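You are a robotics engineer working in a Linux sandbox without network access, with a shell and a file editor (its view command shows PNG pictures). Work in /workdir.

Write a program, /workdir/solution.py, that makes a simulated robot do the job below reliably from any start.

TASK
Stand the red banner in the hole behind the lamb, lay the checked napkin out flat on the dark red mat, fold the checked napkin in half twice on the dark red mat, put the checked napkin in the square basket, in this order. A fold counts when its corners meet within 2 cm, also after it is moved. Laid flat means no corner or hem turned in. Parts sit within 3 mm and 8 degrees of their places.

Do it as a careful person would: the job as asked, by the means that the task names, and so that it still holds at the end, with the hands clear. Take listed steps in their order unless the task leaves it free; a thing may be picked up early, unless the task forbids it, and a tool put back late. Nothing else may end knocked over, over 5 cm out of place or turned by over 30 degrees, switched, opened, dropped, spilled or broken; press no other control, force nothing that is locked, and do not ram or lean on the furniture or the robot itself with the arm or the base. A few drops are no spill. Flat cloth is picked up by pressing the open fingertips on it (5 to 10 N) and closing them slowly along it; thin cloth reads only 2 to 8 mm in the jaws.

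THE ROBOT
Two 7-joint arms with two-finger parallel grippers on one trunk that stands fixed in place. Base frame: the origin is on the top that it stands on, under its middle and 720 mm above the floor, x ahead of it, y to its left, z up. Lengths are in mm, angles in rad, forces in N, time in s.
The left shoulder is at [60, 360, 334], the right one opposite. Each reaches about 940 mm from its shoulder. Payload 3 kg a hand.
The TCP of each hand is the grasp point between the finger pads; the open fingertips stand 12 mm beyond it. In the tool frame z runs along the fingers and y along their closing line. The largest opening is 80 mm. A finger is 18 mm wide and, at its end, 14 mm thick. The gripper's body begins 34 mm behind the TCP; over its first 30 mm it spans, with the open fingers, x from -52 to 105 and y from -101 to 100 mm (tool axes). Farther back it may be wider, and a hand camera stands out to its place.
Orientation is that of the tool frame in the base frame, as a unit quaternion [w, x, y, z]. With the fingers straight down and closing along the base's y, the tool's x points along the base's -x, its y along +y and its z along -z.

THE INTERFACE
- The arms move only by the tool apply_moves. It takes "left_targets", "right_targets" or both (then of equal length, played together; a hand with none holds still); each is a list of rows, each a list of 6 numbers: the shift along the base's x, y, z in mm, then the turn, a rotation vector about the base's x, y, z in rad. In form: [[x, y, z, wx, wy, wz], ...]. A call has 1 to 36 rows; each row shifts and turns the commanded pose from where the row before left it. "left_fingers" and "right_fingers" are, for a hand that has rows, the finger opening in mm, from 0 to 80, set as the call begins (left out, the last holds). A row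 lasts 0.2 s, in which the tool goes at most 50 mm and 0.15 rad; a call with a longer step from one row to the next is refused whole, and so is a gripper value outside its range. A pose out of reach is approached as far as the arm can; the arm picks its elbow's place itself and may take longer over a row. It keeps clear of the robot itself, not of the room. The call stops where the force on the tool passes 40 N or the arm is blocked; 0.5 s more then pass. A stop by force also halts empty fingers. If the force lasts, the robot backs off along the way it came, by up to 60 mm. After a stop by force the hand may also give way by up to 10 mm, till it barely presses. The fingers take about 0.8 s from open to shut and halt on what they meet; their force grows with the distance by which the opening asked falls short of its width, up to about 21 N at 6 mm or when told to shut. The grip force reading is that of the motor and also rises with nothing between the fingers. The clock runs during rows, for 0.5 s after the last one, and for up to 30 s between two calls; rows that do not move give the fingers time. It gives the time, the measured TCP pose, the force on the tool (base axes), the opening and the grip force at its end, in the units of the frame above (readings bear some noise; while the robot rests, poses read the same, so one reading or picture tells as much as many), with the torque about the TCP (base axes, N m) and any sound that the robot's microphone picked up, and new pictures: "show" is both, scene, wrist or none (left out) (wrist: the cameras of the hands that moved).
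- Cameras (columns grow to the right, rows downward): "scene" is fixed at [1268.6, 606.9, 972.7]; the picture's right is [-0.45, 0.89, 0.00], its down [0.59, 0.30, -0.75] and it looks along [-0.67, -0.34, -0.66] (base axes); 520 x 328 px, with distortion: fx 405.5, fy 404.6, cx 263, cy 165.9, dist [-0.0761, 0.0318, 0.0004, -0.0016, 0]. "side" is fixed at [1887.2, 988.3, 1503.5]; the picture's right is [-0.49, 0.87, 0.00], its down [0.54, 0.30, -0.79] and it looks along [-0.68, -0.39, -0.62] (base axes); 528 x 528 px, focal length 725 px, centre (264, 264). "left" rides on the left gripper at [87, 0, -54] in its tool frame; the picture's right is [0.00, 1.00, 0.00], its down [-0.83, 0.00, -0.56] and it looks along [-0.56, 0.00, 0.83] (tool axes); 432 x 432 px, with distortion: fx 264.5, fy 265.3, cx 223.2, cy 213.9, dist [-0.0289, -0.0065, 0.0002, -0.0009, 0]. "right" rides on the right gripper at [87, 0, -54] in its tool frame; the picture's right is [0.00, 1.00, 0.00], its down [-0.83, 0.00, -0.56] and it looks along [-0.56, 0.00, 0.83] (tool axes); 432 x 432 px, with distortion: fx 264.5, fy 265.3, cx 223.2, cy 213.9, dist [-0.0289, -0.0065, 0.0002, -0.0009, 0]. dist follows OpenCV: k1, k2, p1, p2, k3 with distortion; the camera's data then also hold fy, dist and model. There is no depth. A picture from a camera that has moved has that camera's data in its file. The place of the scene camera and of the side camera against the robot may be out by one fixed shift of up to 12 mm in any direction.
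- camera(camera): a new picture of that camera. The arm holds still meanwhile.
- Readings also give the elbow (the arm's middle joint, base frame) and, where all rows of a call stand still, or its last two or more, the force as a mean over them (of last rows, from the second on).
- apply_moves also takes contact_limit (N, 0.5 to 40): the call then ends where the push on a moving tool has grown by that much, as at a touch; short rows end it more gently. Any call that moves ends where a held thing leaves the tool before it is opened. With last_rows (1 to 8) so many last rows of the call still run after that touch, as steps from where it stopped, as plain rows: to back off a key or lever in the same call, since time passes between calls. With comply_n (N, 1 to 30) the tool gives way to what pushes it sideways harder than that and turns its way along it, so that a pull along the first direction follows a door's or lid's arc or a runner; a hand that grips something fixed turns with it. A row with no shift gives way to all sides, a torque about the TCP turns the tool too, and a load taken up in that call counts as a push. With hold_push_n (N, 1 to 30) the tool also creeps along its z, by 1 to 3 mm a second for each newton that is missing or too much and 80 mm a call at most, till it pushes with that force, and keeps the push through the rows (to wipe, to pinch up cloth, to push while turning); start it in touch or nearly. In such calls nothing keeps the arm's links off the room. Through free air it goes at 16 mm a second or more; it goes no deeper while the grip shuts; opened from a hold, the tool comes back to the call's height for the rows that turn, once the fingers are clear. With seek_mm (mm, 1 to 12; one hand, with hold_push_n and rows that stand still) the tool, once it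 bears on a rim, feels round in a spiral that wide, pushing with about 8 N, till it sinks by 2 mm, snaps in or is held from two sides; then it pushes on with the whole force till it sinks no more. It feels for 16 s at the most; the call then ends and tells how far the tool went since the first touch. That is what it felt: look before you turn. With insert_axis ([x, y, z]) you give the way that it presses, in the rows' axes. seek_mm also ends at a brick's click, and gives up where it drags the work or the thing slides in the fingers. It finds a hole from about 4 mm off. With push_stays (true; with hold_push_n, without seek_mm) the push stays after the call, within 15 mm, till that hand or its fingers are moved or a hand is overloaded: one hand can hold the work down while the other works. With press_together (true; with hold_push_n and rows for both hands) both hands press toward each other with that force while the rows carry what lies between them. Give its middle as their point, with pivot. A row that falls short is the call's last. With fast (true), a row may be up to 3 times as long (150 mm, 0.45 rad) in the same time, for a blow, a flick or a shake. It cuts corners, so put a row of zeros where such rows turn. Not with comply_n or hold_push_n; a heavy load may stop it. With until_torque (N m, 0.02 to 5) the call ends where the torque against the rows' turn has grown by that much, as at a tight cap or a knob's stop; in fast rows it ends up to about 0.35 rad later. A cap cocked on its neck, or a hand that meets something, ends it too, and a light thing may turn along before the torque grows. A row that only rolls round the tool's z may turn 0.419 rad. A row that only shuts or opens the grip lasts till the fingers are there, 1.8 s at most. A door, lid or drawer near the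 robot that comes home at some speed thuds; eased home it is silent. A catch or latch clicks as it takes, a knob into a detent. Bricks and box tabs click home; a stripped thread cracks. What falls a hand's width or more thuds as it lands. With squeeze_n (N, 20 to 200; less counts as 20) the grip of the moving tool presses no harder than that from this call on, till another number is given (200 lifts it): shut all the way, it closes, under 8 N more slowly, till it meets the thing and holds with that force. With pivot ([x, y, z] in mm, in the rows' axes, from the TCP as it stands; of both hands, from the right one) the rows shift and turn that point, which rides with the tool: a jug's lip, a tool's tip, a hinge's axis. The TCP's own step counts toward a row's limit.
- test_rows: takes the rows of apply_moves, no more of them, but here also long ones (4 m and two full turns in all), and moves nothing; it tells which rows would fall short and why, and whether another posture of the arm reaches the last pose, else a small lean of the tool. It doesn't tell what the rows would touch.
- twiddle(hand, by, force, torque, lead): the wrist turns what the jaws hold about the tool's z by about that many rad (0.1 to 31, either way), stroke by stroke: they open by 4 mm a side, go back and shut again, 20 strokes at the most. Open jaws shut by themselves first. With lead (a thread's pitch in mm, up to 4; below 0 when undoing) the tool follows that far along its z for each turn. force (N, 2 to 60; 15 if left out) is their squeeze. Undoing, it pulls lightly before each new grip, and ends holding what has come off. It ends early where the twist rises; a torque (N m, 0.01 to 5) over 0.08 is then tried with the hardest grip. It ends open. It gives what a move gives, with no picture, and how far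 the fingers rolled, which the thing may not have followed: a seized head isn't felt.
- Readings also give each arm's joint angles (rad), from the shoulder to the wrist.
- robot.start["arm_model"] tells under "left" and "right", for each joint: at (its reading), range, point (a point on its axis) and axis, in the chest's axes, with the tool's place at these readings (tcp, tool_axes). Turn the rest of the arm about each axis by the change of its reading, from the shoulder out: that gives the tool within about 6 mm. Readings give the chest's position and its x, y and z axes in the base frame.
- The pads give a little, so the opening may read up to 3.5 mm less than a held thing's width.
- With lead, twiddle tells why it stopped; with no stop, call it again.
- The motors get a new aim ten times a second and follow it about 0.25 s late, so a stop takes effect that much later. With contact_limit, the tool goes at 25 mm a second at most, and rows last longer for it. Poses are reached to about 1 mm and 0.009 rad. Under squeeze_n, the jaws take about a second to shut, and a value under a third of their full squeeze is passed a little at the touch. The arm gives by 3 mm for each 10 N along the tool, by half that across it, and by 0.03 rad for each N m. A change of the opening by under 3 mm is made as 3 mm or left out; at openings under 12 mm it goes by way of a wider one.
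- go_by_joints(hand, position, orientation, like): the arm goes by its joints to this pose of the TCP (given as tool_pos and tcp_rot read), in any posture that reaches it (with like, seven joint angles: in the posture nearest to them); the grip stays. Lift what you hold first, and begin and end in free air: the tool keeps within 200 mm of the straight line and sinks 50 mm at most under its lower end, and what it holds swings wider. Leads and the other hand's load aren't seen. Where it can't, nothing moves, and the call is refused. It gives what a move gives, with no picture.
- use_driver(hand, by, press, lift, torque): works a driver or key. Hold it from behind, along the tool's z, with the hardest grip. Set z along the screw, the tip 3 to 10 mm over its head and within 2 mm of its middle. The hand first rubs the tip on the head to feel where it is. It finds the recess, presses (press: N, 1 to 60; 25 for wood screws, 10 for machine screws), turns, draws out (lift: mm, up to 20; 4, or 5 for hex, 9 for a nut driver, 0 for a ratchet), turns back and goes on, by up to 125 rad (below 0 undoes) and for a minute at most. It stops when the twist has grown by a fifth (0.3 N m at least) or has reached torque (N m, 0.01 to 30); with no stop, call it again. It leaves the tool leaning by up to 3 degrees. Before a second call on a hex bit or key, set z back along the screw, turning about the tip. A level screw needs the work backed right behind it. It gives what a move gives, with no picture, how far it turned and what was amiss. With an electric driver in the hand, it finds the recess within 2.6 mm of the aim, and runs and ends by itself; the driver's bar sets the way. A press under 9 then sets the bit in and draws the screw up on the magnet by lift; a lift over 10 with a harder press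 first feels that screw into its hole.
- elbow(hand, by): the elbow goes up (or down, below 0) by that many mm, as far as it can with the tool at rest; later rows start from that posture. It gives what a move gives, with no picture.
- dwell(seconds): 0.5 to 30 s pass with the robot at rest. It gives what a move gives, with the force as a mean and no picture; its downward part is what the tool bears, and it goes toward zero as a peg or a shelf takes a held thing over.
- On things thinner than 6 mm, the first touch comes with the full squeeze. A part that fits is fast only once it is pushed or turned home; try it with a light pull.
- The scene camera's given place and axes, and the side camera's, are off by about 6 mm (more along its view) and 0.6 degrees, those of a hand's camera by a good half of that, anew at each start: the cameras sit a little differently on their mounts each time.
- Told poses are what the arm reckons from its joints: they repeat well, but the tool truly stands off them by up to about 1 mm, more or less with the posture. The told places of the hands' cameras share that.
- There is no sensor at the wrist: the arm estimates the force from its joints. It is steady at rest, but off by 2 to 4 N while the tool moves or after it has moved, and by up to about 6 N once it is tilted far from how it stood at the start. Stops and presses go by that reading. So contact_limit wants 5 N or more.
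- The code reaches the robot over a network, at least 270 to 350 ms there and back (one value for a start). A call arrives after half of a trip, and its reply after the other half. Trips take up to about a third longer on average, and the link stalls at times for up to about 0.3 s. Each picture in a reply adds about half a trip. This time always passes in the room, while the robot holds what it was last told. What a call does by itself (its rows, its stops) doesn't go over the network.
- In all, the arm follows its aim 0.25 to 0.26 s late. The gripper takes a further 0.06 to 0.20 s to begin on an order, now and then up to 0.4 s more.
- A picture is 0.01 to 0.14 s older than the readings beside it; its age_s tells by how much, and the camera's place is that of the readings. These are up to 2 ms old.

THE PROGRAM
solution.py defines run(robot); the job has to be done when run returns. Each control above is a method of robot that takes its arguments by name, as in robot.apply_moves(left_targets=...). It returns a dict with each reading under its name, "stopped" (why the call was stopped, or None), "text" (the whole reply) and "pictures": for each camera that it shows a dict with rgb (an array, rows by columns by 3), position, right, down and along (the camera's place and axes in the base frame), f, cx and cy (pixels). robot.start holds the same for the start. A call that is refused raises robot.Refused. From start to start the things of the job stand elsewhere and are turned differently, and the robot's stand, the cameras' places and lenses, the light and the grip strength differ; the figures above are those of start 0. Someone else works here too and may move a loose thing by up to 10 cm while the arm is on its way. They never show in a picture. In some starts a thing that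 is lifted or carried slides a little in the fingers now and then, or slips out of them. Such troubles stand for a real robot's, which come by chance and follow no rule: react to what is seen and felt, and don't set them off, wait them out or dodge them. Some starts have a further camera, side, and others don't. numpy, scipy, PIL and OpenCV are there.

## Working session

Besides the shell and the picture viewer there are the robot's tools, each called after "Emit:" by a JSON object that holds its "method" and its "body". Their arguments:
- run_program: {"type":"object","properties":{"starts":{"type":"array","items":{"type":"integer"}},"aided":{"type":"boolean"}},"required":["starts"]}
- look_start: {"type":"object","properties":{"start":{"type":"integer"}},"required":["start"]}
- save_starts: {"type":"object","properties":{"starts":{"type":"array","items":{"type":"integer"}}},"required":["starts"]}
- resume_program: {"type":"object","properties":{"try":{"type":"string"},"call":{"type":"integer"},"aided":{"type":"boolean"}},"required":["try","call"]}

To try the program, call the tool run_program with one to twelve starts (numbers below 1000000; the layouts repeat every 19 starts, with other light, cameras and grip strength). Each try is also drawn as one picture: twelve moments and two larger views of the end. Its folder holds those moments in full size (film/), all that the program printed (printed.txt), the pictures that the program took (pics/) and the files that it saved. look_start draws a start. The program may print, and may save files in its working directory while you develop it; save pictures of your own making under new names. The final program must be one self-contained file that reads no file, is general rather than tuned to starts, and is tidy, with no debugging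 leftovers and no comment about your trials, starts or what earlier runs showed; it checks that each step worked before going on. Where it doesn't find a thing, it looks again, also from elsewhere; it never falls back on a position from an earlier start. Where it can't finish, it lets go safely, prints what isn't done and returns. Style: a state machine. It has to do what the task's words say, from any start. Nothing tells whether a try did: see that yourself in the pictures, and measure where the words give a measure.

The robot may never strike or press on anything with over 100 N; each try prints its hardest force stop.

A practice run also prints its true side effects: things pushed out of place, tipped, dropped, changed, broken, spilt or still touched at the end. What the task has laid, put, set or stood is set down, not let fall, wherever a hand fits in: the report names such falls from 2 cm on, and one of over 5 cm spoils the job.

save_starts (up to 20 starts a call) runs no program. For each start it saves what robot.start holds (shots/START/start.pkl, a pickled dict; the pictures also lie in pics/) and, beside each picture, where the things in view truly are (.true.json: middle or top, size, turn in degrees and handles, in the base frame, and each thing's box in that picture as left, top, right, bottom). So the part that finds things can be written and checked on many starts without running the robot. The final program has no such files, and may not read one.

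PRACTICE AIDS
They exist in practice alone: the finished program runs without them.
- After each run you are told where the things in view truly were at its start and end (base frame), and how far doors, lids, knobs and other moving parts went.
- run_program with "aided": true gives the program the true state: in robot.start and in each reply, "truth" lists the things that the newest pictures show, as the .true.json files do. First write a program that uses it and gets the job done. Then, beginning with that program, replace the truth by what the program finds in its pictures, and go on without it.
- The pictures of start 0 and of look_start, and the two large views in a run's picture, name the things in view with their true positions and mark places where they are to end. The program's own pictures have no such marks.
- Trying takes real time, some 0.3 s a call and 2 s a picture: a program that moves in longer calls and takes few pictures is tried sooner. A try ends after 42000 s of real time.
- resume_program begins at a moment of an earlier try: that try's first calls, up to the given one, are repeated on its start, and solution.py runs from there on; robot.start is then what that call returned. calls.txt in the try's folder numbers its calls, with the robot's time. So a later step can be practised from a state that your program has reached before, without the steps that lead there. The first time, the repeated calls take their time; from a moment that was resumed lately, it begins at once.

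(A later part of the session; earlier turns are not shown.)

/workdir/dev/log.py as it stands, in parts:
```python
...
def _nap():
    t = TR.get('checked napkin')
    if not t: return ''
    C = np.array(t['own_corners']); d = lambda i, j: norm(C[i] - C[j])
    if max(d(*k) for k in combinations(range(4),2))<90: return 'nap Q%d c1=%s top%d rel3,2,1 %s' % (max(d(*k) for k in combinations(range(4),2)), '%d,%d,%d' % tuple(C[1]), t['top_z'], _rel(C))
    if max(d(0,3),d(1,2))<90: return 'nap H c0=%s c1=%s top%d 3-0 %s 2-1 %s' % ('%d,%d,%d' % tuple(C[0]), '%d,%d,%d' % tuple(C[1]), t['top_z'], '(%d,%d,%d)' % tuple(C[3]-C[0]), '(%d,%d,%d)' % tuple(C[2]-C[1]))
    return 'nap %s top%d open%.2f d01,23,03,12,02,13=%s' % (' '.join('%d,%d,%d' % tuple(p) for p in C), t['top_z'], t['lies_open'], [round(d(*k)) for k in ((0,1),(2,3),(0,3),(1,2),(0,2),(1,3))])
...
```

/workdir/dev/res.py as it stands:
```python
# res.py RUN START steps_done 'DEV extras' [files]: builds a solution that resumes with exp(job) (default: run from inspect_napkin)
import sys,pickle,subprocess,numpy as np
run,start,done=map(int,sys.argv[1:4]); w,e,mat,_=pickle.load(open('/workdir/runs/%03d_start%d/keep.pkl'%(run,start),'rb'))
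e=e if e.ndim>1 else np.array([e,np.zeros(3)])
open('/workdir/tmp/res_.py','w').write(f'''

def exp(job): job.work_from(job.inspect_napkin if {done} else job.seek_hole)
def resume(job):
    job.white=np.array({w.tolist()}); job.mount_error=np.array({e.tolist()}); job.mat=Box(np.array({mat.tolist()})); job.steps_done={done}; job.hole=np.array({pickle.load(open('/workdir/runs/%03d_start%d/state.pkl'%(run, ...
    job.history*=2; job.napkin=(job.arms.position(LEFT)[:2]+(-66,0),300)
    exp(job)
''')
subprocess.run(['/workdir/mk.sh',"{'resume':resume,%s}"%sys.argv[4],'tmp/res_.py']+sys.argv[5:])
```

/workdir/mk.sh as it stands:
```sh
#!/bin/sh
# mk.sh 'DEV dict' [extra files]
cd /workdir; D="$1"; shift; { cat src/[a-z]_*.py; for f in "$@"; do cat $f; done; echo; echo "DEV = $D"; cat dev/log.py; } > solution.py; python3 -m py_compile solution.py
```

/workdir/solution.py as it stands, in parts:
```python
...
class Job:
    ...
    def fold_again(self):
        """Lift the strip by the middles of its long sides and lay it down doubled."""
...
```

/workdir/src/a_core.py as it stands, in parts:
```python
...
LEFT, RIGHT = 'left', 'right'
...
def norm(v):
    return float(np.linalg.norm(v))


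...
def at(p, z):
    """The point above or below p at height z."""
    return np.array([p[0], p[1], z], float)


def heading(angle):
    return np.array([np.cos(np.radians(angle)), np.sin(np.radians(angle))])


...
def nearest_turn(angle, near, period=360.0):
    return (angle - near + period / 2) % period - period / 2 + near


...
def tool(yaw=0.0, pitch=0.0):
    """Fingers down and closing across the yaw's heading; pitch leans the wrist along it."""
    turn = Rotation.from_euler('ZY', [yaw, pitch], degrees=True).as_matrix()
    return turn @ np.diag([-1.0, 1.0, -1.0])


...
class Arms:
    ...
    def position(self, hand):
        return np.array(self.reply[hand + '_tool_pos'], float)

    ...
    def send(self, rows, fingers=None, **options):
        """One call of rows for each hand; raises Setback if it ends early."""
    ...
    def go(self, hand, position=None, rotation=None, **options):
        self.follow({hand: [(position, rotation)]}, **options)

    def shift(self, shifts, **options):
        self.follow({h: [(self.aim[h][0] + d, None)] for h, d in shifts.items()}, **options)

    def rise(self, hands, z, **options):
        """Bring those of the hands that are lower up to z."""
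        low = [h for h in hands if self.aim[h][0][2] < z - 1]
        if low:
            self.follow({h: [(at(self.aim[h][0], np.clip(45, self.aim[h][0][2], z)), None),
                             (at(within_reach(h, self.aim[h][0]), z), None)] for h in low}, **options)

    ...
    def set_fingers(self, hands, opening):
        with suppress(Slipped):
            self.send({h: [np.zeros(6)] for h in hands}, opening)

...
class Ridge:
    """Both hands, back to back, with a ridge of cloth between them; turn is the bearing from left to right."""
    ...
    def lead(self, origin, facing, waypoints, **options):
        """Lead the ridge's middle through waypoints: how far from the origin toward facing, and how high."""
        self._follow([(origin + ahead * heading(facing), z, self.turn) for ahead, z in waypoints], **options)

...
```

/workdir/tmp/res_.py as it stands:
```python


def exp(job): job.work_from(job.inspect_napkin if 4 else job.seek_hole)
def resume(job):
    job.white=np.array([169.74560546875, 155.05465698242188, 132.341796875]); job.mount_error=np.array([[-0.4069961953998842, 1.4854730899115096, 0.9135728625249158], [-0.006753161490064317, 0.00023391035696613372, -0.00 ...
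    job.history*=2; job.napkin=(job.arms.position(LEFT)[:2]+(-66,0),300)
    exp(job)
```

```bash
cd /workdir; cat dev/st.py; echo ------; cat dev/cu.py; echo -----; cat dev/pk.py; echo -----; cat dev/log.py; echo ----; cat dev/ed.py; ls runs/180_start374
```

```text
# st.py FIRST LAST: median corner offsets at each stage
import glob,re,sys,numpy as np,collections
np.set_printoptions(precision=1,suppress=True,linewidth=200)
pat=r'nap Q(\d+) c1=(\S+) top(\d+) rel3,2,1 (\S+)'
G=collections.defaultdict(list)
for d in sorted(glob.glob('/workdir/runs/*_start*')):
    n=int(d.split('/')[-1][:3])
    if not int(sys.argv[1])<=n<=int(sys.argv[2]) or n in(171,175): continue
    try: L=open(d+'/log.txt').read()
    except: continue
    f=lambda x:np.r_[int(x[0]),np.array(eval(x[3].replace(')(','),('))).ravel()]
    for k,key in (('fold','== fold_again'),('nip','== nip_corners'),('basket','== take_open_edge')):
        i=L.find(key)
        if i<0: continue
        j=L.find('== check_corners' if k!='fold' else '== inspect_napkin',i)
        a=re.findall(pat,L[j:]) if j>0 else []
        if a: G[k].append(f(a[0]))
for k,v in G.items():
    v=np.array(v); print(k,len(v),'Q>20:',(v[:,0]>=20).sum(),'\n med',np.median(v,0),'\n sd ',(np.percentile(v,84,0)-np.percentile(v,16,0))/2)
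------
import glob,re,sys,numpy as np
pat=r'nap Q(\d+) c1=(\S+) top(\d+) rel3,2,1 (\S+)'
rows=[]
for d in sorted(glob.glob('/workdir/runs/*_start*')):
    n=int(d.split('/')[-1][:3])
    if not int(sys.argv[1])<=n<=int(sys.argv[2]) or n in(171,175,181): continue
    try: L=open(d+'/log.txt').read()
    except: continue
    r=[]
    for k,key in (('fold','== fold_again'),('nip','== nip_corners'),('basket','== take_open_edge')):
        i=L.find(key)
        if i<0: continue
        j=L.find('== check_corners' if k!='fold' else '== inspect_napkin',i)
        a=re.findall(pat,L[j:]) if j>0 else []
        if a: r.append(a[0])
    if len(r)==3: rows.append((int(r[2][0]),eval(r[0][1])[2],d.split('/')[-1].replace('_start',':'),'curl%d'%eval(r[0][1])[2],'mat',r[1][0],r[1][3],'basket',r[2][0],'c1z%d'%eval(r[2][1])[2],'top'+r[2][2],r[2][3]))
for r in sorted(rows):
    if r[0]>=17: print(*r[2:])
print('curl',sorted(r[0] for r in rows if r[1]>=12)); print('flat',sorted(r[0] for r in rows if r[1]<12))
-----
# pk.py FIRST LAST [tags]: corner places at each PEEK
import glob,re,sys,numpy as np,collections
from itertools import combinations
np.set_printoptions(precision=0,suppress=True,linewidth=200,formatter={'float':lambda x:'%3d'%round(x)})
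G=collections.defaultdict(list)
for d in sorted(glob.glob('/workdir/runs/*_start*')):
    n=int(d.split('/')[-1][:3])
    if not int(sys.argv[1])<=n<=int(sys.argv[2]): continue
    L=open(d+'/log.txt').read(); P=re.search('PARS (.*)',L)
    for tag,w,v in re.findall(r'PEEK (\S+) (\S+) (.*)',L):
        v=np.array(eval(v)).reshape(4,3); G[(P[1] if P else '',tag)].append((d.split('_start')[-1],float(w),v,max(np.linalg.norm(a-b) for a,b in combinations(v,2))))
for k,v in G.items():
    V=np.array([x[2] for x in v]); R=V[:,1:]-V[:,:1]
    print('%s %-7s'%k,'Q',np.array([x[3] for x in v]),'%.1f'%np.mean([x[3] for x in v]),'c0',V[:,0].mean(0),'rel',*R.mean(0),'sd',R.std(0)[2])
    if k[1] in sys.argv[3:]:
        for x in v: print('     ',x[0],x[1],*x[2])
-----


# ======== development only
import pickle, traceback, time
_F = open('log.txt', 'w')
def LOG(*a): print(*a, file=_F, flush=True)
TR = {}; KEEP = []; STATE = ['']; NCALL = [0]
def width(points): return max(norm(a - b) for a in points for b in points)
def _rel(C):
    a = 45 if C[0, 1] < 250 else 90; M = np.array([at(heading(a), 0), at(heading(a + 90), 0), UP])
    return ''.join('(%d,%d,%d)' % tuple(np.round(M @ (C[i] - C[0]))) for i in (3, 2, 1))
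def _nap():
    t = TR.get('checked napkin')
    if not t: return ''
    C = np.array(t['own_corners']); d = lambda i, j: norm(C[i] - C[j])
    if max(d(*k) for k in combinations(range(4),2))<90: return 'nap Q%d c1=%s top%d rel3,2,1 %s' % (max(d(*k) for k in combinations(range(4),2)), '%d,%d,%d' % tuple(C[1]), t['top_z'], _rel(C))
    if max(d(0,3),d(1,2))<90: return 'nap H c0=%s c1=%s top%d 3-0 %s 2-1 %s' % ('%d,%d,%d' % tuple(C[0]), '%d,%d,%d' % tuple(C[1]), t['top_z'], '(%d,%d,%d)' % tuple(C[3]-C[0]), '(%d,%d,%d)' % tuple(C[2]-C[1]))
    return 'nap %s top%d open%.2f d01,23,03,12,02,13=%s' % (' '.join('%d,%d,%d' % tuple(p) for p in C), t['top_z'], t['lies_open'], [round(d(*k)) for k in ((0,1),(2,3),(0,3),(1,2),(0,2),(1,3))])
def _short():
    t = TR.get('checked napkin')
    if not t: return ''
    C = np.array(t['own_corners']); D = sorted(round(norm(C[i] - C[j])) for i, j in combinations(range(4), 2))
    return '%.2f%s' % (t['lies_open'], '/%d' % D[-1] if D[-1] < 80 else '/%d,%d' % (D[0], D[1]) if D[1] < 60 else '')
_send = Arms.send
def send(self, rows, fingers=None, **o):
    if DEV.get('pics') and STATE[0] in DEV['pics']: o['show'] = 'both'
    before = self.reply
    try: _send(self, rows, fingers, **o)
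    finally:
        Q = self.reply; NCALL[0] += 1
        LOG('  #%d t%.0f' % (NCALL[0], Q['t']), ' | '.join('%s %s F%s w%.1f j%.1f' % (h[0], Q[h + '_tool_pos'], [round(f) for f in Q[h + '_wrist_force']], Q[h + '_gripper_width'], Q[h + '_joint angles'][2]) for h in rows), Q['stopped'] or '', *[l for l in Q['text'].split('\n') if 'sound' in l or 'short' in l])
        if Q is not before and Q.get('pictures'):
            for t in Q.get('truth') or []:
                if 'centre' in t and t['name'] in ('checked napkin', 'easter banner', 'plaster lamb', 'square basket', 'banner block', 'dark red mat'):
                    old = TR.get(t['name']); TR[t['name']] = t
                    if t['name'] == 'checked napkin':
                        if not old or old['own_corners'] != t['own_corners']: LOG('     ', _nap())
                    elif not old or norm(np.subtract(old['centre'], t['centre'])) > 1.5: LOG('     ', t['name'], t['centre'], t['yaw'], t['tilt'], t['foot_top_z'])
            q = dict(Q); q['pictures'] = {k: v for k, v in Q['pictures'].items() if k == LEFT}; KEEP.append((NCALL[0], STATE[0], q))
Arms.send = send
_untw = Arms.untwist
def untw(self, h):
    b = self.reply[h + '_joint angles']; _untw(self, h)
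    if b is not self.reply[h + '_joint angles']: NCALL[0] += 1; LOG('  #%d untwist' % NCALL[0], h, b, self.reply[h + '_joint angles']); TRACE.append('U' + h[0])
Arms.untwist = untw
class Stop(BaseException): pass
TRACE = []
def _wrap(name):
    f = getattr(Job, name)
    def g(self):
        if name in DEV.get('stop', ()) and self.history.count(name) >= DEV['stop'][name]: raise Stop
        STATE[0] = name; LOG('==', name, 'after call', NCALL[0])
        pickle.dump({k: v for k, v in vars(self).items() if k in ('white', 'mount_error', 'hole', 'ball', 'steps_done')} | {'mat': self.mat and self.mat.corners()}, open('state.pkl', 'wb'))
        try: return f(self)
        finally:
            if name in ('inspect_napkin', 'check_corners', 'check_basket') and isinstance(self.napkin, Napkin):
                n = self.napkin; LOG('   seen share %.3f' % n.share, 'box', n.box.size.round(), 'sides', [(round(s.length), round(s.bend), round(s.first.angle)) for s in n.sides()], 'corners', [s.first.point.round().tolist() for s in n.sides()])
                TRACE.append('[%s]' % (_short() + (_rel(np.array(TR['checked napkin']['own_corners'])) if TR and self.history[-2:][0] in ('fold_again', 'return_basket') else '') + (' g%d' % self.gap if name == 'check_corners' else '')))
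            elif name not in ('survey','take_banner','check_banner','seek_banner','inspect_basket','take_open_edge'): TRACE.append(name[:4])
    g.__name__ = name; setattr(Job, name, g)
for _n in [n for n in vars(Job) if n.split('_')[0] in ('survey', 'seek', 'take', 'plant', 'inspect', 'fetch', 'spread', 'fold', 'tow', 'raise', 'shake', 'open', 'smooth', 'tidy', 'stroke', 'nip', 'bring', 'draw', 'return') or n in ('check_banner', 'check_basket', 'check_corners', 'lay_in_basket')]: _wrap(_n)
CYCLE = [0]
def PAR(name, default):
    if '=' in name: LOG('   ', name); TRACE.append(name)
    V = DEV.get('V', [{}]); return V[CYCLE[0] % len(V)].get(name, DEV.get(name, default))
LAY = {0: {'plaster lamb': [226.0, 230.0], 'dark red mat': [447.0, -151.0], 'banner block': [432.0, 241.0]}, 1: {'plaster lamb': [292.0, 217.0], 'dark red mat': [414.0, -150.0], 'banner block': [433.0, 227.0]}, 2: {'plaster lamb': [277.0, 204.0], 'dark red mat': [414.0, -145.0], 'banner block': [406.0, 241.0]}, 3: {'plaster lamb': [225.0, 224.0], 'banner block': [433.0, 244.0], 'dark red mat': [419.0, -157.0]}, 4: {'plaster lamb': [275.0, 246.0], 'dark red mat': [438.0, -153.0], 'banner block': [438.0, 236.0]}, 5: {'plaster lamb': [269.0, 225.0], 'banner block': [438.0, 254.0], 'dark red mat': [398.0, -149.0]}, 6: {'plaster lamb': [268.0, 437.0], 'dark red mat': [394.0, 46.0]}, 7: {'plaster lamb': [273.0, 198.0], 'dark red mat': [402.0, -154.0], 'banner block': [405.0, 243.0]}, 8: {'plaster lamb': [288.0, 199.0], 'dark red mat': [413.0, -155.0], 'banner block': [449.0, 230.0]}, 9: {'plaster lamb': [278.0, 445.0], 'dark red mat': [394.0, 48.0]}, 10: {'plaster lamb': [241.0, 214.0], 'banner block': [451.0, 239.0], 'dark red mat': [405.0, -152.0]}, 11: {'plaster lamb': [214.0, 226.0], 'dark red mat': [414.0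, -150.0], 'banner block': [357.0, 249.0]}, 12: {'plaster lamb': [257.0, 237.0], 'banner block': [457.0, 228.0], 'dark red mat': [417.0, -155.0]}, 13: {'plaster lamb': [285.0, 226.0], 'banner block': [435.0, 232.0], 'dark red mat': [447.0, -157.0]}, 14: {'plaster lamb': [251.0, 217.0], 'banner block': [411.0, 229.0], 'dark red mat': [420.0, -154.0]}, 15: {'plaster lamb': [286.0, 211.0], 'banner block': [467.0, 235.0], 'dark red mat': [432.0, -155.0]}, 16: {'plaster lamb': [229.0, 228.0], 'banner block': [343.0, 251.0], 'dark red mat': [404.0, -149.0]}, 17: {'plaster lamb': [267.0, 217.0], 'dark red mat': [424.0, -152.0], 'banner block': [383.0, 232.0]}, 18: {'plaster lamb': [271.0, 226.0], 'dark red mat': [406.0, -148.0], 'banner block': [404.0, 245.0]}}
def run(robot):
    if 'R' in DEV:
        T = {t['name']: t['centre'][:2] for t in robot.start['truth'] if 'centre' in t}
        lay = min(LAY, key=lambda s: np.mean([norm(np.subtract(T[n], p)) for n, p in LAY[s].items() if n in T]))
        DEV.update(DEV['R'][(lay - DEV['first']) % 19 % len(DEV['R'])]); TRACE.append(str(DEV['R'][(lay - DEV['first']) % 19 % len(DEV['R'])]).replace("'", '').replace(' ', ''))
        LOG('PARS', TRACE[-1])
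    job = Job(robot); t0 = time.time()
    try:
        if 'resume' in DEV: DEV['resume'](job)
        else: job.run()
    except Stop: pass
    except Exception: print(traceback.format_exc()[-900:])
    print(*TRACE, 't=%.0f' % job.arms.reply['t'], 'real %.0f' % (time.time() - t0))
    pickle.dump((job.white, job.mount_error, job.mat and job.mat.corners(), KEEP), open('keep.pkl', 'wb'))
----
A,B,C,D=('/workdir/src/'+n for n in ('a_core.py','b_vision.py','c_cloth.py','d_job.py'))
def sub(f,a,b):
    s=open(f).read(); assert s.count(a)==1,(f,a,s.count(a)); open(f,'w').write(s.replace(a,b))
def span(f,a,z,b):
    s=open(f).read(); i=s.index(a); j=s.index(z,i+1); open(f,'w').write(s[:i]+b+s[j:])
calls.txt
film
film.png
pics
printed.txt
solution.py
```

```bash
cd /workdir; cat src/c_cloth.py
```

```text
# ---------------------------------------------------------------- the napkin's shape

def left_of(direction):
    return np.array([-direction[1], direction[0]])


def deal(grips):
    """Which hand takes which of two grips, each a place and a closing direction."""
    return dict(zip(BOTH, sorted(grips, key=lambda grip: grip[0] @ heading(-55))))


def within_press(grips):
    return all(can_press(hand, grip[0]) for hand, grip in deal(grips).items())


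class Corner:
    """A corner of an outline, with the directions of the hems that leave it."""

    def __init__(self, outline, index):
        self.index = index
        self.ahead, self.behind, meet = self.hems(outline, 6, 32)
        self.angle = (bearing(self.behind) - bearing(self.ahead)) % 360
        self.inward = heading(bearing(self.ahead) + self.angle / 2)
        self.point = meet if norm(meet - outline[index]) < 7 else outline[index]
        self.ideal = self.hems(outline, 22, 70)[2]
        self.blunt = float(((outline - self.ideal) @ self.inward).min())

    def hems(self, outline, near, far):
        """The directions of the two hems between those distances from the corner, and where their lines meet."""
        arms = [outline[(self.index + sign * np.arange(near, far)) % len(outline)] for sign in (1, -1)]
        ahead, behind = (unit(outer.mean(0) - inner.mean(0)) for inner, outer in (np.split(arm, 2) for arm in arms))
        run = np.linalg.lstsq(np.c_[ahead, -behind], arms[1].mean(0) - arms[0].mean(0), rcond=None)[0][0]
        return ahead, behind, arms[0].mean(0) + run * ahead


class Napkin:
    """The napkin's outline from above: anticlockwise points, a millimetre apart."""

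    def __init__(self, view, outline, whole):
        self.view, self.whole = view, whole
        smooth = ndimage.gaussian_filter1d(outline, 2.0, axis=0, mode='wrap')
        self.outline = resample(np.r_[smooth, smooth[:1]], 1.0)
        self.share = area(self.outline) / NAPKIN_SIDE ** 2
        self.box = Box(self.outline)

    def corners(self):
        """The places at which the outline juts out sharply."""
        ahead, behind = (np.roll(self.outline, shift, 0) - self.outline for shift in (-20, 20))
        angle = np.degrees(np.arctan2(*behind.T[::-1]) - np.arctan2(*ahead.T[::-1])) % 360
        sharpest = angle == ndimage.minimum_filter1d(angle, 41, mode='wrap')
        return [Corner(self.outline, index) for index in np.flatnonzero(sharpest & (angle < 130))]

    def nose(self, course, depth):
        """The middle and the width of the outline at a depth behind its foremost point along course."""
        axes = np.array([heading(course), heading(course + 90)])
        ahead, aside = (self.outline @ axes.T).T
        aside = aside[ahead > ahead.max() - depth]
        return (ahead.max() - depth, (aside.min() + aside.max()) / 2) @ axes, np.ptp(aside)

    def corner_gap(self, course):
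        """About how far apart the stacked corners lie that point along course: fanned out, they make a broad nose."""
        return self.nose(course, 10)[1] - 11

    def corner_toward(self, direction):
        return Corner(self.outline, int(np.argmax(self.outline @ direction)))

    def stretch(self, first, second):
        """The outline from one corner on to another."""
        count = (second.index - first.index) % len(self.outline) + 1
        return np.roll(self.outline, -first.index, 0)[:count]

    def side(self, facing):
        """The side whose outward bearing is nearest to facing."""
        return Side(self, *(self.corner_toward(heading(self.box.facing(facing) + turn)) for turn in (-45, 45)))

    def sides(self):
        return [self.side(self.box.yaw + turn) for turn in (0, 90, 180, 270)]

    def best_hem(self, facing):
        """The stretch within reach that looks most like a whole hem and faces that way, or None."""
        sides = [Side(self, a, b) for a, b in permutations(self.corners(), 2)]
        hems = [s for s in sides if 200 < s.length < 320 and s.flaw() < 140 * self.share and s.in_reach()]
        return min(hems, default=None, key=lambda s: s.flaw() - 25 * heading(s.facing) @ heading(facing))

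    def diagonal(self):
        """Grips for two corners that lie so far apart that they are opposite ones, or None."""
        first, second = (self.corner_toward(sign * self.box.axes[np.argmax(self.box.size)]) for sign in (1, -1))
        grips = [(c.point + 32 * c.inward, left_of(c.inward)) for c in (first, second)]
        return grips if within_press(grips) and norm(first.point - second.point) > 365 else None

    def white_stripe(self, point, along):
        """How far along from a point the middle of the nearest white stripe lies."""
        run, across = np.meshgrid(np.arange(-2 * CHECKS, 2 * CHECKS), np.arange(-6, CHECKS - 6))
        places = point + np.dstack([run, across]) @ [along, left_of(along)]
        light = self.view.sample(np.dstack([places, np.full_like(run, MAT_TOP + CLOTH)]))[0][..., 0].mean(0)
        wave = (light - light.mean()) * np.hanning(len(light)) @ np.exp(2j * np.pi * run[0] / CHECKS)
        return np.angle(wave) * CHECKS / (2 * np.pi)

    def halving_grips(self):
        """Grips at the middles of two opposite hems, both on the same edge of the same stripe."""
        (first, forth), (second, back) = grips = [self.side(facing).middle_grip(12) for facing in (0, 180)]
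        stripes = np.array([self.white_stripe(*grip) for grip in grips])
        shifts = min((nearest_turn(stripes + (edge, -edge), 0, CHECKS) for edge in (-CHECKS / 4, CHECKS / 4)), key=norm)
        return [(first + shifts[0] * forth, forth), (second + shifts[1] * back, back)]

    def bluntest_corner(self):
        return max((side.first for side in self.sides()), key=lambda corner: corner.blunt)

    def slack(self, facing):
        """By how much the two hems that run toward facing fall short of their length."""
        return [max(NAPKIN_SIDE - self.side(facing + turn).length, 0) for turn in (-90, 90)]

    def is_flat(self):
        straight = all(side.length > 278 and side.bend < 18 for side in self.sides())
        return straight and self.share > 0.92 and self.bluntest_corner().blunt < 11.5

    def is_folded(self, times):
        short, long = np.sort(self.box.size)
        if times == 1:
            straight = all(side.bend < 16 for side in self.sides())
            return straight and 0.47 < self.share < 0.52 and short < 162 and 295 < long < 319
        return 0.21 < self.share < 0.3 and long < 180

    def is_packet(self):
        return 0.18 < self.share < 0.3 and self.box.size.max() < 190


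class Side:
    """The part of a napkin's outline between two of its corners."""

    def __init__(self, napkin, first, second):
        self.first, self.second = first, second
        self.points = napkin.stretch(first, second)
        self.length = norm(second.point - first.point)
        self.along = unit(second.point - first.point)
        self.facing = bearing(self.along) - 90
        self.bend = float(np.abs((self.points - first.point) @ left_of(self.along)).max())

    def flaw(self):
        """How unlike a whole hem with two square corners this side is."""
        skew = sum(max(abs(corner.angle - 90) - 20, 0) for corner in (self.first, self.second))
        return abs(self.length - NAPKIN_SIDE) + abs(len(self.points) - NAPKIN_SIDE) + self.bend + skew

    def in_reach(self):
        return within_press(self.corner_grips())

    def middle_grip(self, inset, onward=0.0):
        """A place set in from the side's middle, and the side's direction there."""
        run = (self.points - self.first.point) @ self.along - onward
        a, b = (self.points[np.argmin(np.abs(run - self.length / 2 - reach))] for reach in (-30, 30))
        return (a + b) / 2 + inset * left_of(unit(b - a)), unit(b - a)

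    def corner_grips(self, depth=33.0, inset=12.0):
        """For each end, a place on the adjoining side and a closing direction across this one."""
        ends = ((self.first.point, self.first.behind, self.first.ahead),
                (self.second.point, self.second.ahead, self.second.behind))
        return [(point + depth * adjoining + inset * own, unit(adjoining + left_of(self.along)))
                for point, adjoining, own in ends]


def find_napkin(view, grounds, z, half=340, cell=1.0):
    """The napkin, or None. On the grounds' warm colours all of it shows, elsewhere its blue checks do."""
    plan = Plan(view, at(view.origin, z), half, cell)
    r, _, b = channels(plan.rgb)
    on_ground = np.any([plan.within(ground.corners(-10)) for ground in grounds if ground], 0)
    checks = plan.closed(is_blue(plan.rgb) & plan.seen, 22)
    cloth = plan.opened(np.where(on_ground, (b > 0.8 * r) & plan.seen, checks), 5)
    for outline in plan.outlines(cloth)[:4]:
        inside = plan.within(outline)
        if area(outline) > 5000 and checks[inside].mean() > 0.6 and np.percentile(r[inside], 85) > 0.5:
            rim = ndimage.binary_dilation(inside, iterations=3)
            return Napkin(view, outline, whole=bool(plan.seen[rim].all()))
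    return None
```

```bash
cd /workdir; cmp solution.py tmp/final_180.py && echo restored; python3 dev/cu.py 165 199 | tail -22; python3 - <<'E'
import glob,re,collections
rows=[]
for d in sorted(glob.glob('/workdir/runs/*_start*')):
    n=int(d.split('/')[-1][:3])
    if n<150 or n==181: continue
    try: L=open(d+'/log.txt').read()
    except: continue
    for m in re.finditer(r'== fold_again.*?\n(.*?)(?===)',L,re.S):
        w=re.findall(r'l \[.*?w([\d.]+) j.*?r \[.*?w([\d.]+) j',m[1])
        w=[x for x in w if float(x[0])<8]
        rows.append((d.split('/')[-1],w))
print(len(rows))
print(collections.Counter(r[1][1][0] for r in rows if len(r[1])>1))
print(collections.Counter(r[1][1][1] for r in rows if len(r[1])>1))
for r in rows:
    if len(r[1])>1 and float(r[1][1][0])<2.05: print(r)
E
```

```text
restored
170:281 curl7 mat 12 (1,-9,-9)(-1,-7,-8)(-1,-8,-4) basket 17 c1z14 top42 (3,-10,-3)(-6,-3,-1)(-13,-3,1)
179:365 curl7 mat 11 (-5,-1,-5)(-7,-8,-1)(-8,-5,0) basket 17 c1z10 top34 (-2,-8,-9)(-8,-6,-9)(-14,-4,-9)
170:285 curl8 mat 11 (-5,-4,-3)(-6,-8,1)(-7,-7,6) basket 17 c1z10 top38 (-2,-4,-3)(-5,-5,-2)(-15,-8,-4)
176:336 curl9 mat 10 (-1,-8,-6)(-2,-6,-6)(-4,-6,4) basket 17 c1z12 top37 (5,-12,-1)(-1,-7,3)(-12,-8,1)
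173:303 curl17 mat 15 (-3,1,2)(-3,-4,4)(1,-1,15) basket 17 c1z24 top34 (-6,-7,-5)(-9,-9,6)(-3,3,9)
177:349 curl8 mat 11 (-1,-7,-2)(-5,-2,4)(-4,0,7) basket 18 c1z22 top43 (-4,-9,-4)(-11,-6,1)(-16,-3,8)
174:307 curl7 mat 11 (-2,-8,-6)(-2,-9,-6)(-4,-8,-4) basket 19 c1z10 top40 (1,-11,-7)(-1,-12,-5)(-12,-13,-7)
174:305 curl8 mat 10 (-6,-6,-6)(-7,-6,-5)(-3,-7,-2) basket 19 c1z19 top36 (-8,-10,-1)(-15,-11,-2)(-17,-8,6)
177:344 curl7 mat 9 (-4,-2,-4)(-4,-6,-5)(-6,-6,-4) basket 20 c1z22 top40 (-2,-8,-3)(-6,-8,-2)(-9,8,9)
182:390 curl19 mat 18 (-5,-4,-5)(-8,-6,4)(-3,-4,13) basket 20 c1z27 top40 (-4,-4,-4)(-8,-1,-2)(-11,5,13)
179:363 curl18 mat 12 (1,3,0)(1,-2,2)(0,-1,12) basket 21 c1z33 top35 (-6,-7,4)(-7,-8,4)(-8,-6,19)
170:283 curl8 mat 11 (-3,-1,-4)(-4,-4,-4)(2,-4,6) basket 22 c1z34 top37 (-4,-4,-6)(-8,-4,-5)(-8,-4,16)
179:366 curl7 mat 17 (-2,-9,-9)(-8,-2,-4)(-6,-2,6) basket 23 c1z25 top45 (-1,-5,-1)(-2,-1,-1)(-16,6,14)
174:312 curl8 mat 9 (1,-5,1)(-4,1,5)(0,3,3) basket 23 c1z19 top41 (-6,-19,-5)(-11,-1,5)(-4,3,4)
179:371 curl8 mat 12 (-2,-6,0)(-5,-5,10)(-3,-3,10) basket 27 c1z10 top49 (-11,-11,0)(-20,-14,5)(-27,-4,0)
174:306 curl16 mat 15 (-3,1,2)(-1,-11,10)(0,-1,9) basket 28 c1z26 top37 (-1,-3,-5)(-9,-23,9)(4,1,11)
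170:282 curl20 mat 23 (-1,-6,-3)(-2,-6,-3)(1,-8,20) basket 34 c1z10 top41 (-7,-6,2)(-8,-6,2)(-25,-23,0)
176:339 curl18 mat 11 (-1,-9,0)(-1,-4,8)(-1,-2,9) basket 36 c1z37 top41 (-11,-18,-1)(-25,-9,17)(-17,-1,31)
178:358 curl18 mat 15 (-3,-3,0)(-6,-14,-2)(-4,-14,3) basket 36 c1z16 top36 (14,-1,0)(-12,4,0)(-22,4,6)
curl [11, 12, 13, 14, 14, 15, 16, 17, 20, 21, 28, 34, 36, 36]
flat [7, 10, 10, 11, 11, 11, 11, 11, 12, 12, 12, 12, 13, 13, 13, 13, 13, 13, 13, 13, 14, 14, 15, 15, 15, 16, 16, 16, 17, 17, 17, 17, 18, 19, 19, 20, 22, 23, 23, 27]
114
Counter({'2.4': 20, '2.3': 13, '2.7': 13, '2.6': 11, '2.2': 9, '2.5': 7, '3.4': 6, '3.2': 5, '3.6': 4, '2.9': 4, '2.8': 4, '3.0': 3, '2.0': 3, '3.1': 3, '3.5': 3, '4.6': 1, '3.8': 1, '3.9': 1, '4.1': 1, '1.9': 1, '3.7': 1})
Counter({'1.8': 37, '1.9': 33, '2.0': 19, '1.7': 16, '1.6': 4, '2.2': 3, '2.1': 2})
('167_start269', [('2.4', '1.7'), ('2.0', '1.7'), ('2.0', '1.7'), ('2.0', '1.7'), ('2.0', '1.7')])
('171_start289', [('2.0', '1.7'), ('2.0', '1.7'), ('2.0', '1.7'), ('2.0', '1.7'), ('2.0', '1.7')])
('171_start294', [('2.4', '1.7'), ('2.0', '1.7'), ('2.0', '1.7'), ('2.0', '1.7'), ('2.0', '1.7')])
('182_start393', [('1.9', '1.9'), ('1.9', '1.9'), ('1.9', '1.9'), ('1.9', '1.9'), ('1.9', '1.9')])
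```

```bash
cd /workdir; python3 dev/st.py 165 180; grep -il "flip" dev/*.py; for f in dev/x5[5-9].py dev/x6[0-6].py; do echo "$f: $(grep -o "PAR('[a-z0-9_]*'" $f | sort -u | sed "s/PAR('//;s/'//" | tr '\n' ' ')"; done; grep -n "desc\b\|descent" dev/x*.py | cut -c1-260 | head -20
```

```text
fold 85 Q>20: 67 
 med [ 24.  -7. -11.   0. -13. -18.   1.  -8. -20.   3.] 
 sd  [4.  2.5 4.5 0.  3.5 4.  1.  3.5 4.  5. ]
nip 77 Q>20: 2 
 med [12. -3. -5. -4. -4. -6. -2. -4. -6.  4.] 
 sd  [3.  2.  3.  4.  2.5 3.5 5.5 2.5 3.5 6.5]
basket 52 Q>20: 10 
 med [14.5 -2.  -8.  -4.  -6.  -6.  -2.  -9.  -4.5  0.5] 
 sd  [4.8 3.8 3.5 3.  4.3 4.4 4.4 5.9 5.5 6.9]
dev/x55.py: dep ia ib lv n roll w 
dev/x56.py: turn 
dev/x57.py: 
dev/x58.py: 
dev/x59.py: 
dev/x60.py: b_ 
dev/x61.py: down up 
dev/x62.py: 
dev/x63.py: push seq take 
dev/x64.py: cures first_ 
dev/x65.py: 
dev/x66.py: 
dev/x25.py:21:    descent = PAR('desc',((165, 70), (90, 70), (40, 62), (-10, 50), (-50, 36), (-70, 20)))
dev/x25.py:22:    for part in (descent[:2],descent[2:4],descent[4:]):
dev/x26.py:26:    descent = PAR('desc',((165, 70), (90, 70), (40, 62), (-10, 50), (-50, 36), (-70, 20)))
dev/x26.py:27:    arms.follow({LEFT: [(at(before(distance), z), tool(entry, PAR('p1',5))) for distance, z in descent]}, step=10); say('in')
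dev/x27.py:33:    descent = PAR('desc',((165, 70), (90, 70), (40, 62), (-10, 50), (-45, 36), (-62, 22)))
dev/x27.py:34:    arms.follow({LEFT: [(at(before(distance), z), tool(entry+90)) for distance, z in descent]}, step=10); say('in',False)
dev/x43.py:11:    descent = drop * np.array([(0.07, 1.03), (0.47, 0.88), (0.8, 0.67), (1.1, 0.39)])
dev/x43.py:12:    for w in [*descent, (drop + 65, 24), (235, 80), (270, 80), (290, 24)][1:]:
dev/x44.py:6:    descent = drop * np.array([(0.07, 1.03), (0.47, 0.88), (0.8, 0.67), (1.1, 0.39)])
dev/x44.py:7:    for ws in [descent[:3], descent[3:], [(drop + 45, 30)], [(drop + 65, 24), (drop + 75, 22)]]:
dev/x45.py:16:    descent = drop * np.array([(0.07, 1.03), (0.47, 0.88), (0.8, 0.67), (1.1, 0.39)])
dev/x45.py:17:    for ws in [descent[:2], descent[2:3], descent[3:], [(drop + 45, 30)], [(drop + 65, 24), (drop + 75, 22)]]:
dev/x66.py:28:    descent = (75, 205), (80, 175), (80, 175), (70, 155), (20, 125), (-32, 85), (-57, 45), (-62, floor + 18)
dev/x66.py:29:    ridge.lead(basket.centre, facing, descent, step=[12, 12, 12, 8, 8, 8, 8, 3]); peek(self, 'down')
dev/x67.py:9:    descent = PAR('desc', [(75, 205), (80, 175), (80, 175), (70, 155), (20, 125), (-32, 85), (-57, 45), (-62, floor + 18)])
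dev/x67.py:10:    ridge.lead(centre, facing, descent, step=[12] * 3 + [8] * (len(descent) - 4) + [3])
```

```bash
cd /workdir; cat > dev/x68.py <<'E'

def say(job, tag):
    job.arms.send({LEFT: [np.zeros(6)]}, show='both'); print(tag, '%.2f' % TR['checked napkin']['lies_open'], _nap()[4:].replace('rel3,2,1', ''))
def exp(job):
    arms = job.arms; say(job, 'hang')
    t = TR['square basket']; d = arms.position(RIGHT) - arms.position(LEFT)
    centre, facing, floor = np.array(t['centre'][:2]), nearest_turn(t['yaw'], 45, 90), 9
    ridge = Ridge(arms, norm(d) - 2 + PAR('wide', 0), facing - 90, -20, splay=PAR('splay', -25))
    descent = PAR('desc', [(75, 205), (80, 175), (80, 175), (70, 155), (20, 125), (-32, 85), (-57, 45), (-62, floor + 18)])
    ridge.lead(centre, facing + 180, descent, step=[12] * 3 + [8] * (len(descent) - 4) + [3]); say(job, 'down')
    arms.set_fingers([RIGHT], 24)
    arms.rise([RIGHT], 100)
    arms.shift({RIGHT: at(80 * heading(ridge.turn), 50)})
    arms.go(LEFT, at(arms.aim[LEFT][0][:2], floor + PAR('z', 16)), tool(facing - PAR('yaw', 135), PAR('pitch', 5)), step=3)
    arms.set_fingers([LEFT], PAR('w', 44))
    arms.rise([LEFT], 160, step=15); arms.send({LEFT: [np.zeros(6)] * 8}); say(job, 'free')
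E
python3 dev/res.py 182 390 4 "" dev/x68.py
```

```text
(no output)
```

Emit:
{"method": "resume_program", "body": {"try": "182_start390", "call": 116, "aided": true}}

```text
start 390: the program ran to its end; ended at 373 s after 7 calls; force stops 0; side effects: napkin basket was pushed out of place; checked napkin is still touched; picture: runs/200_start390/film.png
truly, at the start (base frame, mm): plaster lamb middle [241.0, 214.0, 40.0], turned 162.0 degrees; easter banner middle [447.0, 212.0, 73.0], turned -98.0 degrees; checked napkin middle [599.0, 322.0, 11.0], its own corners [[504.0, 440.0, 1.0], [507.0, 224.0, 1.0], [690.0, 192.0, 1.0], [683.0, 427.0, 1.0]], 48% lying open; dark red mat top [405.0, -152.0, 4.0], turned -91.0 degrees; square basket top [361.0, 413.0, 5.0], turned -90.0 degrees; square basket middle [361.0, 413.0, 15.0], turned -90.0 degrees; banner block middle [451.0, 239.0, 12.0], turned -98.0 degrees; white egg middle [546.0, 742.0, 71.0], turned 0.0 degrees; dark red mat middle [405.0, -152.0, 2.0], turned -91.0 degrees; white egg middle [494.0, 794.0, 71.0], turned 0.0 degrees; dye bowl middle [290.0, 750.0, 80.0], turned 0.0 degrees; boiled egg tray middle [520.0, 820.0, 50.0], turned 90.0 degrees
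truly, at the end (base frame, mm): plaster lamb middle [241.0, 214.0, 40.0], turned 162.0 degrees; easter banner middle [304.0, 182.0, 71.0], turned -42.0 degrees; checked napkin middle [627.0, 68.0, 25.0], its own corners [[596.0, 124.0, 19.0], [593.0, 131.0, 32.0], [594.0, 125.0, 15.0], [595.0, 123.0, 13.0]], 20% lying open; dark red mat top [405.0, -152.0, 4.0], turned -91.0 degrees; square basket top [602.0, 35.0, 9.0], turned -131.0 degrees; square basket middle [602.0, 35.0, 19.0], turned -131.0 degrees; banner block middle [450.0, 239.0, 12.0], turned -98.0 degrees; dark red mat middle [405.0, -152.0, 2.0], turned -91.0 degrees
hang 0.13 Q21 c1=453,-26,210 top233  (1,-2,-7)(-1,1,-5)(-3,7,12)
down 0.18 Q20 c1=593,130,32 top62  (-1,0,-6)(-1,2,-4)(2,6,13)
Traceback (most recent call last):
  File "solution.py", line 1541, in run
    if 'resume' in DEV: DEV['resume'](job)
                        ~~~~~~~~~~~~~^^^^^
  File "solution.py", line 1448, in resume
    exp(job)
    ~~~^^^^^
  File "solution.py", line 1461, in exp
    arms.shift({RIGHT: at(80 * heading(ridge.turn), 50)})
    ~~~~~~~~~~^^^^^^^^^^^^^^^^^^^^^^^^^^^^^^^^^^^^^^^^^^^
  File "solution.py", line 199, in shift
    self.follow({h: [(self.aim[h][0] + d, None)] for h, d in shifts.items()}, **options)
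    ~~~~~~~~~~~^^^^^^^^^^^^^^^^^^^^^^^^^^^^^^^^^^^^^^^^^^^^^^^^^^^^^^^^^^^^^^^^^^^^^^^^^
  File "solution.py", line 193, in follow
    raise Setback(f'the {hand} hand fell short of its aim')
<run_path>.Setback: the right hand fell short of its aim

t=373 real 73
```

Emit:
{"method": "resume_program", "body": {"try": "180_start374", "call": 152, "aided": true}}

```text
start 374: the program ran to its end; ended at 495 s after 7 calls; force stops 0; side effects: napkin basket was pushed out of place; checked napkin is still touched; picture: runs/201_start374/film.png
truly, at the start (base frame, mm): plaster lamb middle [285.0, 226.0, 40.0], turned -171.0 degrees; easter banner middle [445.0, 206.0, 73.0], turned -69.0 degrees; checked napkin middle [599.0, 322.0, 11.0], its own corners [[504.0, 440.0, 1.0], [507.0, 224.0, 1.0], [690.0, 192.0, 1.0], [683.0, 427.0, 1.0]], 48% lying open; dark red mat top [447.0, -157.0, 4.0], turned -90.0 degrees; square basket top [361.0, 413.0, 5.0], turned -90.0 degrees; square basket middle [361.0, 413.0, 15.0], turned -90.0 degrees; white egg middle [546.0, 742.0, 71.0], turned 0.0 degrees; banner block middle [435.0, 232.0, 12.0], turned -69.0 degrees; dark red mat middle [447.0, -157.0, 2.0], turned -90.0 degrees; dye bowl middle [290.0, 750.0, 80.0], turned 0.0 degrees; boiled egg tray middle [520.0, 820.0, 50.0], turned 90.0 degrees
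truly, at the end (base frame, mm): plaster lamb middle [286.0, 226.0, 40.0], turned -171.0 degrees; easter banner middle [355.0, 221.0, 71.0], turned -25.0 degrees; checked napkin middle [615.0, 86.0, 26.0], its own corners [[576.0, 126.0, 13.0], [566.0, 133.0, 41.0], [574.0, 126.0, 20.0], [574.0, 129.0, 20.0]], 15% lying open; dark red mat top [447.0, -157.0, 4.0], turned -90.0 degrees; square basket top [584.0, 37.0, 9.0], turned -131.0 degrees; square basket middle [584.0, 37.0, 19.0], turned -131.0 degrees; banner block middle [435.0, 231.0, 12.0], turned -68.0 degrees; dark red mat middle [447.0, -157.0, 2.0], turned -90.0 degrees
hang 0.15 Q30 c1=440,-30,218 top231  (-3,3,8)(-2,-1,8)(-11,5,28)
down 0.14 Q30 c1=566,133,41 top57  (1,4,8)(-1,2,8)(-1,13,28)
Traceback (most recent call last):
  File "solution.py", line 1541, in run
    if 'resume' in DEV: DEV['resume'](job)
                        ~~~~~~~~~~~~~^^^^^
  File "solution.py", line 1448, in resume
    exp(job)
    ~~~^^^^^
  File "solution.py", line 1461, in exp
    arms.shift({RIGHT: at(80 * heading(ridge.turn), 50)})
    ~~~~~~~~~~^^^^^^^^^^^^^^^^^^^^^^^^^^^^^^^^^^^^^^^^^^^
  File "solution.py", line 199, in shift
    self.follow({h: [(self.aim[h][0] + d, None)] for h, d in shifts.items()}, **options)
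    ~~~~~~~~~~~^^^^^^^^^^^^^^^^^^^^^^^^^^^^^^^^^^^^^^^^^^^^^^^^^^^^^^^^^^^^^^^^^^^^^^^^^
  File "solution.py", line 193, in follow
    raise Setback(f'the {hand} hand fell short of its aim')
<run_path>.Setback: the right hand fell short of its aim

t=494 real 78
```

Emit:
{"method": "resume_program", "body": {"try": "179_start371", "call": 111, "aided": true}}

```text
start 371: the program ran to its end; ended at 379 s after 7 calls; force stops 0; side effects: napkin basket was pushed out of place; checked napkin is still touched; picture: runs/202_start371/film.png
truly, at the start (base frame, mm): plaster lamb middle [241.0, 214.0, 40.0], turned 162.0 degrees; easter banner middle [447.0, 212.0, 73.0], turned -98.0 degrees; checked napkin middle [599.0, 322.0, 11.0], its own corners [[504.0, 440.0, 1.0], [507.0, 224.0, 1.0], [690.0, 192.0, 1.0], [683.0, 427.0, 1.0]], 48% lying open; dark red mat top [405.0, -152.0, 4.0], turned -91.0 degrees; square basket top [361.0, 413.0, 5.0], turned -90.0 degrees; square basket middle [361.0, 413.0, 15.0], turned -90.0 degrees; banner block middle [451.0, 239.0, 12.0], turned -98.0 degrees; white egg middle [546.0, 742.0, 71.0], turned 0.0 degrees; dye bowl middle [290.0, 750.0, 80.0], turned 0.0 degrees; boiled egg tray middle [520.0, 820.0, 50.0], turned 90.0 degrees; dark red mat middle [405.0, -152.0, 2.0], turned -91.0 degrees; white egg middle [546.0, 846.0, 71.0], turned 0.0 degrees
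truly, at the end (base frame, mm): plaster lamb middle [241.0, 215.0, 40.0], turned 162.0 degrees; easter banner middle [307.0, 187.0, 71.0], turned -32.0 degrees; checked napkin middle [643.0, 68.0, 26.0], its own corners [[612.0, 113.0, 15.0], [612.0, 115.0, 20.0], [609.0, 118.0, 26.0], [613.0, 108.0, 15.0]], 14% lying open; dark red mat top [405.0, -152.0, 4.0], turned -91.0 degrees; square basket top [612.0, 23.0, 9.0], turned -136.0 degrees; square basket middle [612.0, 23.0, 19.0], turned -136.0 degrees; banner block middle [452.0, 238.0, 12.0], turned -99.0 degrees; dark red mat middle [405.0, -152.0, 2.0], turned -91.0 degrees
hang 0.14 Q15 c1=466,-26,197 top230  (1,-6,1)(-3,4,12)(0,1,7)
down 0.14 Q16 c1=612,115,20 top57  (-4,-5,0)(1,6,11)(1,1,5)
Traceback (most recent call last):
  File "solution.py", line 1541, in run
    if 'resume' in DEV: DEV['resume'](job)
                        ~~~~~~~~~~~~~^^^^^
  File "solution.py", line 1448, in resume
    exp(job)
    ~~~^^^^^
  File "solution.py", line 1461, in exp
    arms.shift({RIGHT: at(80 * heading(ridge.turn), 50)})
    ~~~~~~~~~~^^^^^^^^^^^^^^^^^^^^^^^^^^^^^^^^^^^^^^^^^^^
  File "solution.py", line 199, in shift
    self.follow({h: [(self.aim[h][0] + d, None)] for h, d in shifts.items()}, **options)
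    ~~~~~~~~~~~^^^^^^^^^^^^^^^^^^^^^^^^^^^^^^^^^^^^^^^^^^^^^^^^^^^^^^^^^^^^^^^^^^^^^^^^^
  File "solution.py", line 193, in follow
    raise Setback(f'the {hand} hand fell short of its aim')
<run_path>.Setback: the right hand fell short of its aim

t=379 real 78
```

Emit:
{"method": "resume_program", "body": {"try": "179_start366", "call": 113, "aided": true}}

```text
start 366: the program ran to its end; ended at 387 s after 7 calls; force stops 0; side effects: napkin basket was pushed out of place; checked napkin is still touched; picture: runs/203_start366/film.png
truly, at the start (base frame, mm): plaster lamb middle [269.0, 225.0, 40.0], turned 163.0 degrees; easter banner middle [439.0, 226.0, 73.0], turned -88.0 degrees; checked napkin middle [599.0, 322.0, 11.0], its own corners [[504.0, 440.0, 1.0], [507.0, 224.0, 1.0], [690.0, 192.0, 1.0], [683.0, 427.0, 1.0]], 48% lying open; dark red mat top [398.0, -149.0, 4.0], turned -90.0 degrees; square basket top [361.0, 413.0, 5.0], turned -90.0 degrees; square basket middle [361.0, 413.0, 15.0], turned -90.0 degrees; banner block middle [438.0, 254.0, 12.0], turned -88.0 degrees; white egg middle [546.0, 742.0, 71.0], turned 0.0 degrees; dark red mat middle [398.0, -149.0, 2.0], turned -90.0 degrees; white egg middle [494.0, 794.0, 71.0], turned 0.0 degrees; dye bowl middle [290.0, 750.0, 80.0], turned 0.0 degrees
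truly, at the end (base frame, mm): plaster lamb middle [269.0, 225.0, 40.0], turned 163.0 degrees; easter banner middle [335.0, 197.0, 71.0], turned -34.0 degrees; checked napkin middle [637.0, 62.0, 27.0], its own corners [[598.0, 116.0, 21.0], [592.0, 122.0, 42.0], [597.0, 116.0, 15.0], [601.0, 107.0, 17.0]], 15% lying open; dark red mat top [398.0, -149.0, 4.0], turned -90.0 degrees; square basket top [601.0, 26.0, 9.0], turned -134.0 degrees; square basket middle [601.0, 26.0, 19.0], turned -134.0 degrees; banner block middle [438.0, 253.0, 12.0], turned -88.0 degrees; dark red mat middle [398.0, -149.0, 2.0], turned -90.0 degrees
hang 0.13 Q28 c1=447,-34,216 top225  (3,-10,-4)(-1,-1,-7)(-8,8,16)
down 0.14 Q29 c1=590,117,44 top52  (-4,-8,-3)(-1,1,-6)(-5,6,23)
Traceback (most recent call last):
  File "solution.py", line 1541, in run
    if 'resume' in DEV: DEV['resume'](job)
                        ~~~~~~~~~~~~~^^^^^
  File "solution.py", line 1448, in resume
    exp(job)
    ~~~^^^^^
  File "solution.py", line 1461, in exp
    arms.shift({RIGHT: at(80 * heading(ridge.turn), 50)})
    ~~~~~~~~~~^^^^^^^^^^^^^^^^^^^^^^^^^^^^^^^^^^^^^^^^^^^
  File "solution.py", line 199, in shift
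    self.follow({h: [(self.aim[h][0] + d, None)] for h, d in shifts.items()}, **options)
    ~~~~~~~~~~~^^^^^^^^^^^^^^^^^^^^^^^^^^^^^^^^^^^^^^^^^^^^^^^^^^^^^^^^^^^^^^^^^^^^^^^^^
  File "solution.py", line 193, in follow
    raise Setback(f'the {hand} hand fell short of its aim')
<run_path>.Setback: the right hand fell short of its aim

t=386 real 80
```

```bash
cd /workdir; cut -c1-230 dev/x64.py | head -60; echo; cut -c1-230 dev/x63.py | head -40; sed -i 's/at(80 \* heading(ridge.turn), 50)/at(80 * heading(ridge.turn - 50), 50)/' dev/x68.py; python3 dev/res.py 182 390 4 "" dev/x68.py
```

```text
def mark(job, tag):
    close, course = job.look_at_corners(); n = NCALL[0]
    tip = close.nose(course, 3)[0]
    C = np.array(TR['checked napkin']['own_corners']); z = C[:, 2].max() - 9
    TRACE.append(tag + _short()[4:] + 'z%d' % z); LOG('MARK', tag, _nap(), 'g%.1f' % close.corner_gap(course), 'call', n, 'course %.1f' % course)
    job.look_from(at(tip - 70 * heading(course), 150), course + 180, -10)
    return z, tip, course
def pat(self, tip, course, h):
    g = 9 + 12; p = tip - 4 * heading(course)
    self.arms.follow({LEFT: [(at(p, g + 45), tool(course + 180)), (None, None), (None, None), (None, None)]}, fingers=0, step=15)
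    self.arms.follow({LEFT: [(at(p, g + 26), None), (at(p, g + h), None), (None, None), (at(p, g + 45), None)]}, step=[6, 2, 1, 4])
_lay = Job.lay_in_basket
def lay_in_basket(self):
    _lay(self); self.rest_right_arm(); self.locate_napkin(); STATE[0] = 'bask'; z, tip, course = mark(self, 'L')
    cures = PAR('cures', []); i = 0
    for k in range(10):
        if z > 12: a = cures[i % len(cures)]; i += 1
        else: a = [3, 9, 3][k % 3] if k else PAR('first_', 3)
        try:
            if a < 0: pat(self, tip, course, -a)
            else: self.gather_corners(a); self.release_corners()
        except Setback as s: LOG('SETBACK', s); self.release_corners()
        z, tip, course = mark(self, 'N%d' % a if a > 0 else 'P%d' % -a)
    raise Stop
Job.lay_in_basket = lay_in_basket


def mark(job, tag):
    close, course = job.look_at_corners()
    TRACE.append(tag + _short()[4:] + 'g%d' % close.corner_gap(course)); LOG('MARK', tag, _nap(), 'g%.1f' % close.corner_gap(course), 'call', NCALL[0], 'course %.1f' % course)
    tip = close.nose(course, 5)[0]
    job.look_from(at(tip - 60 * heading(course), 150), course + 180, -10)
_gc = Job.gather_corners
def gather_corners(self, inset): return _gc(self, PAR('take', 10) if inset == 7 else inset)
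Job.gather_corners = gather_corners
_lead = Ridge.lead
def lead(self, origin, facing, waypoints, step):
    if STATE[0] == 'take_open_edge' and len(waypoints) == 8 and PAR('push', 0):
        waypoints = list(waypoints) + [(waypoints[-1][0] + PAR('push', 0), waypoints[-1][1])]; step = step + [2]
    return _lead(self, origin, facing, waypoints, step=step)
Ridge.lead = lead
_lay = Job.lay_in_basket
def lay_in_basket(self):
    _lay(self); self.rest_right_arm(); self.locate_napkin(); STATE[0] = 'bask'; mark(self, 'L')
    for inset in PAR('seq', []):
        self.gather_corners(inset); self.release_corners(); mark(self, 'N%d' % inset)
    raise Stop
Job.lay_in_basket = lay_in_basket
```

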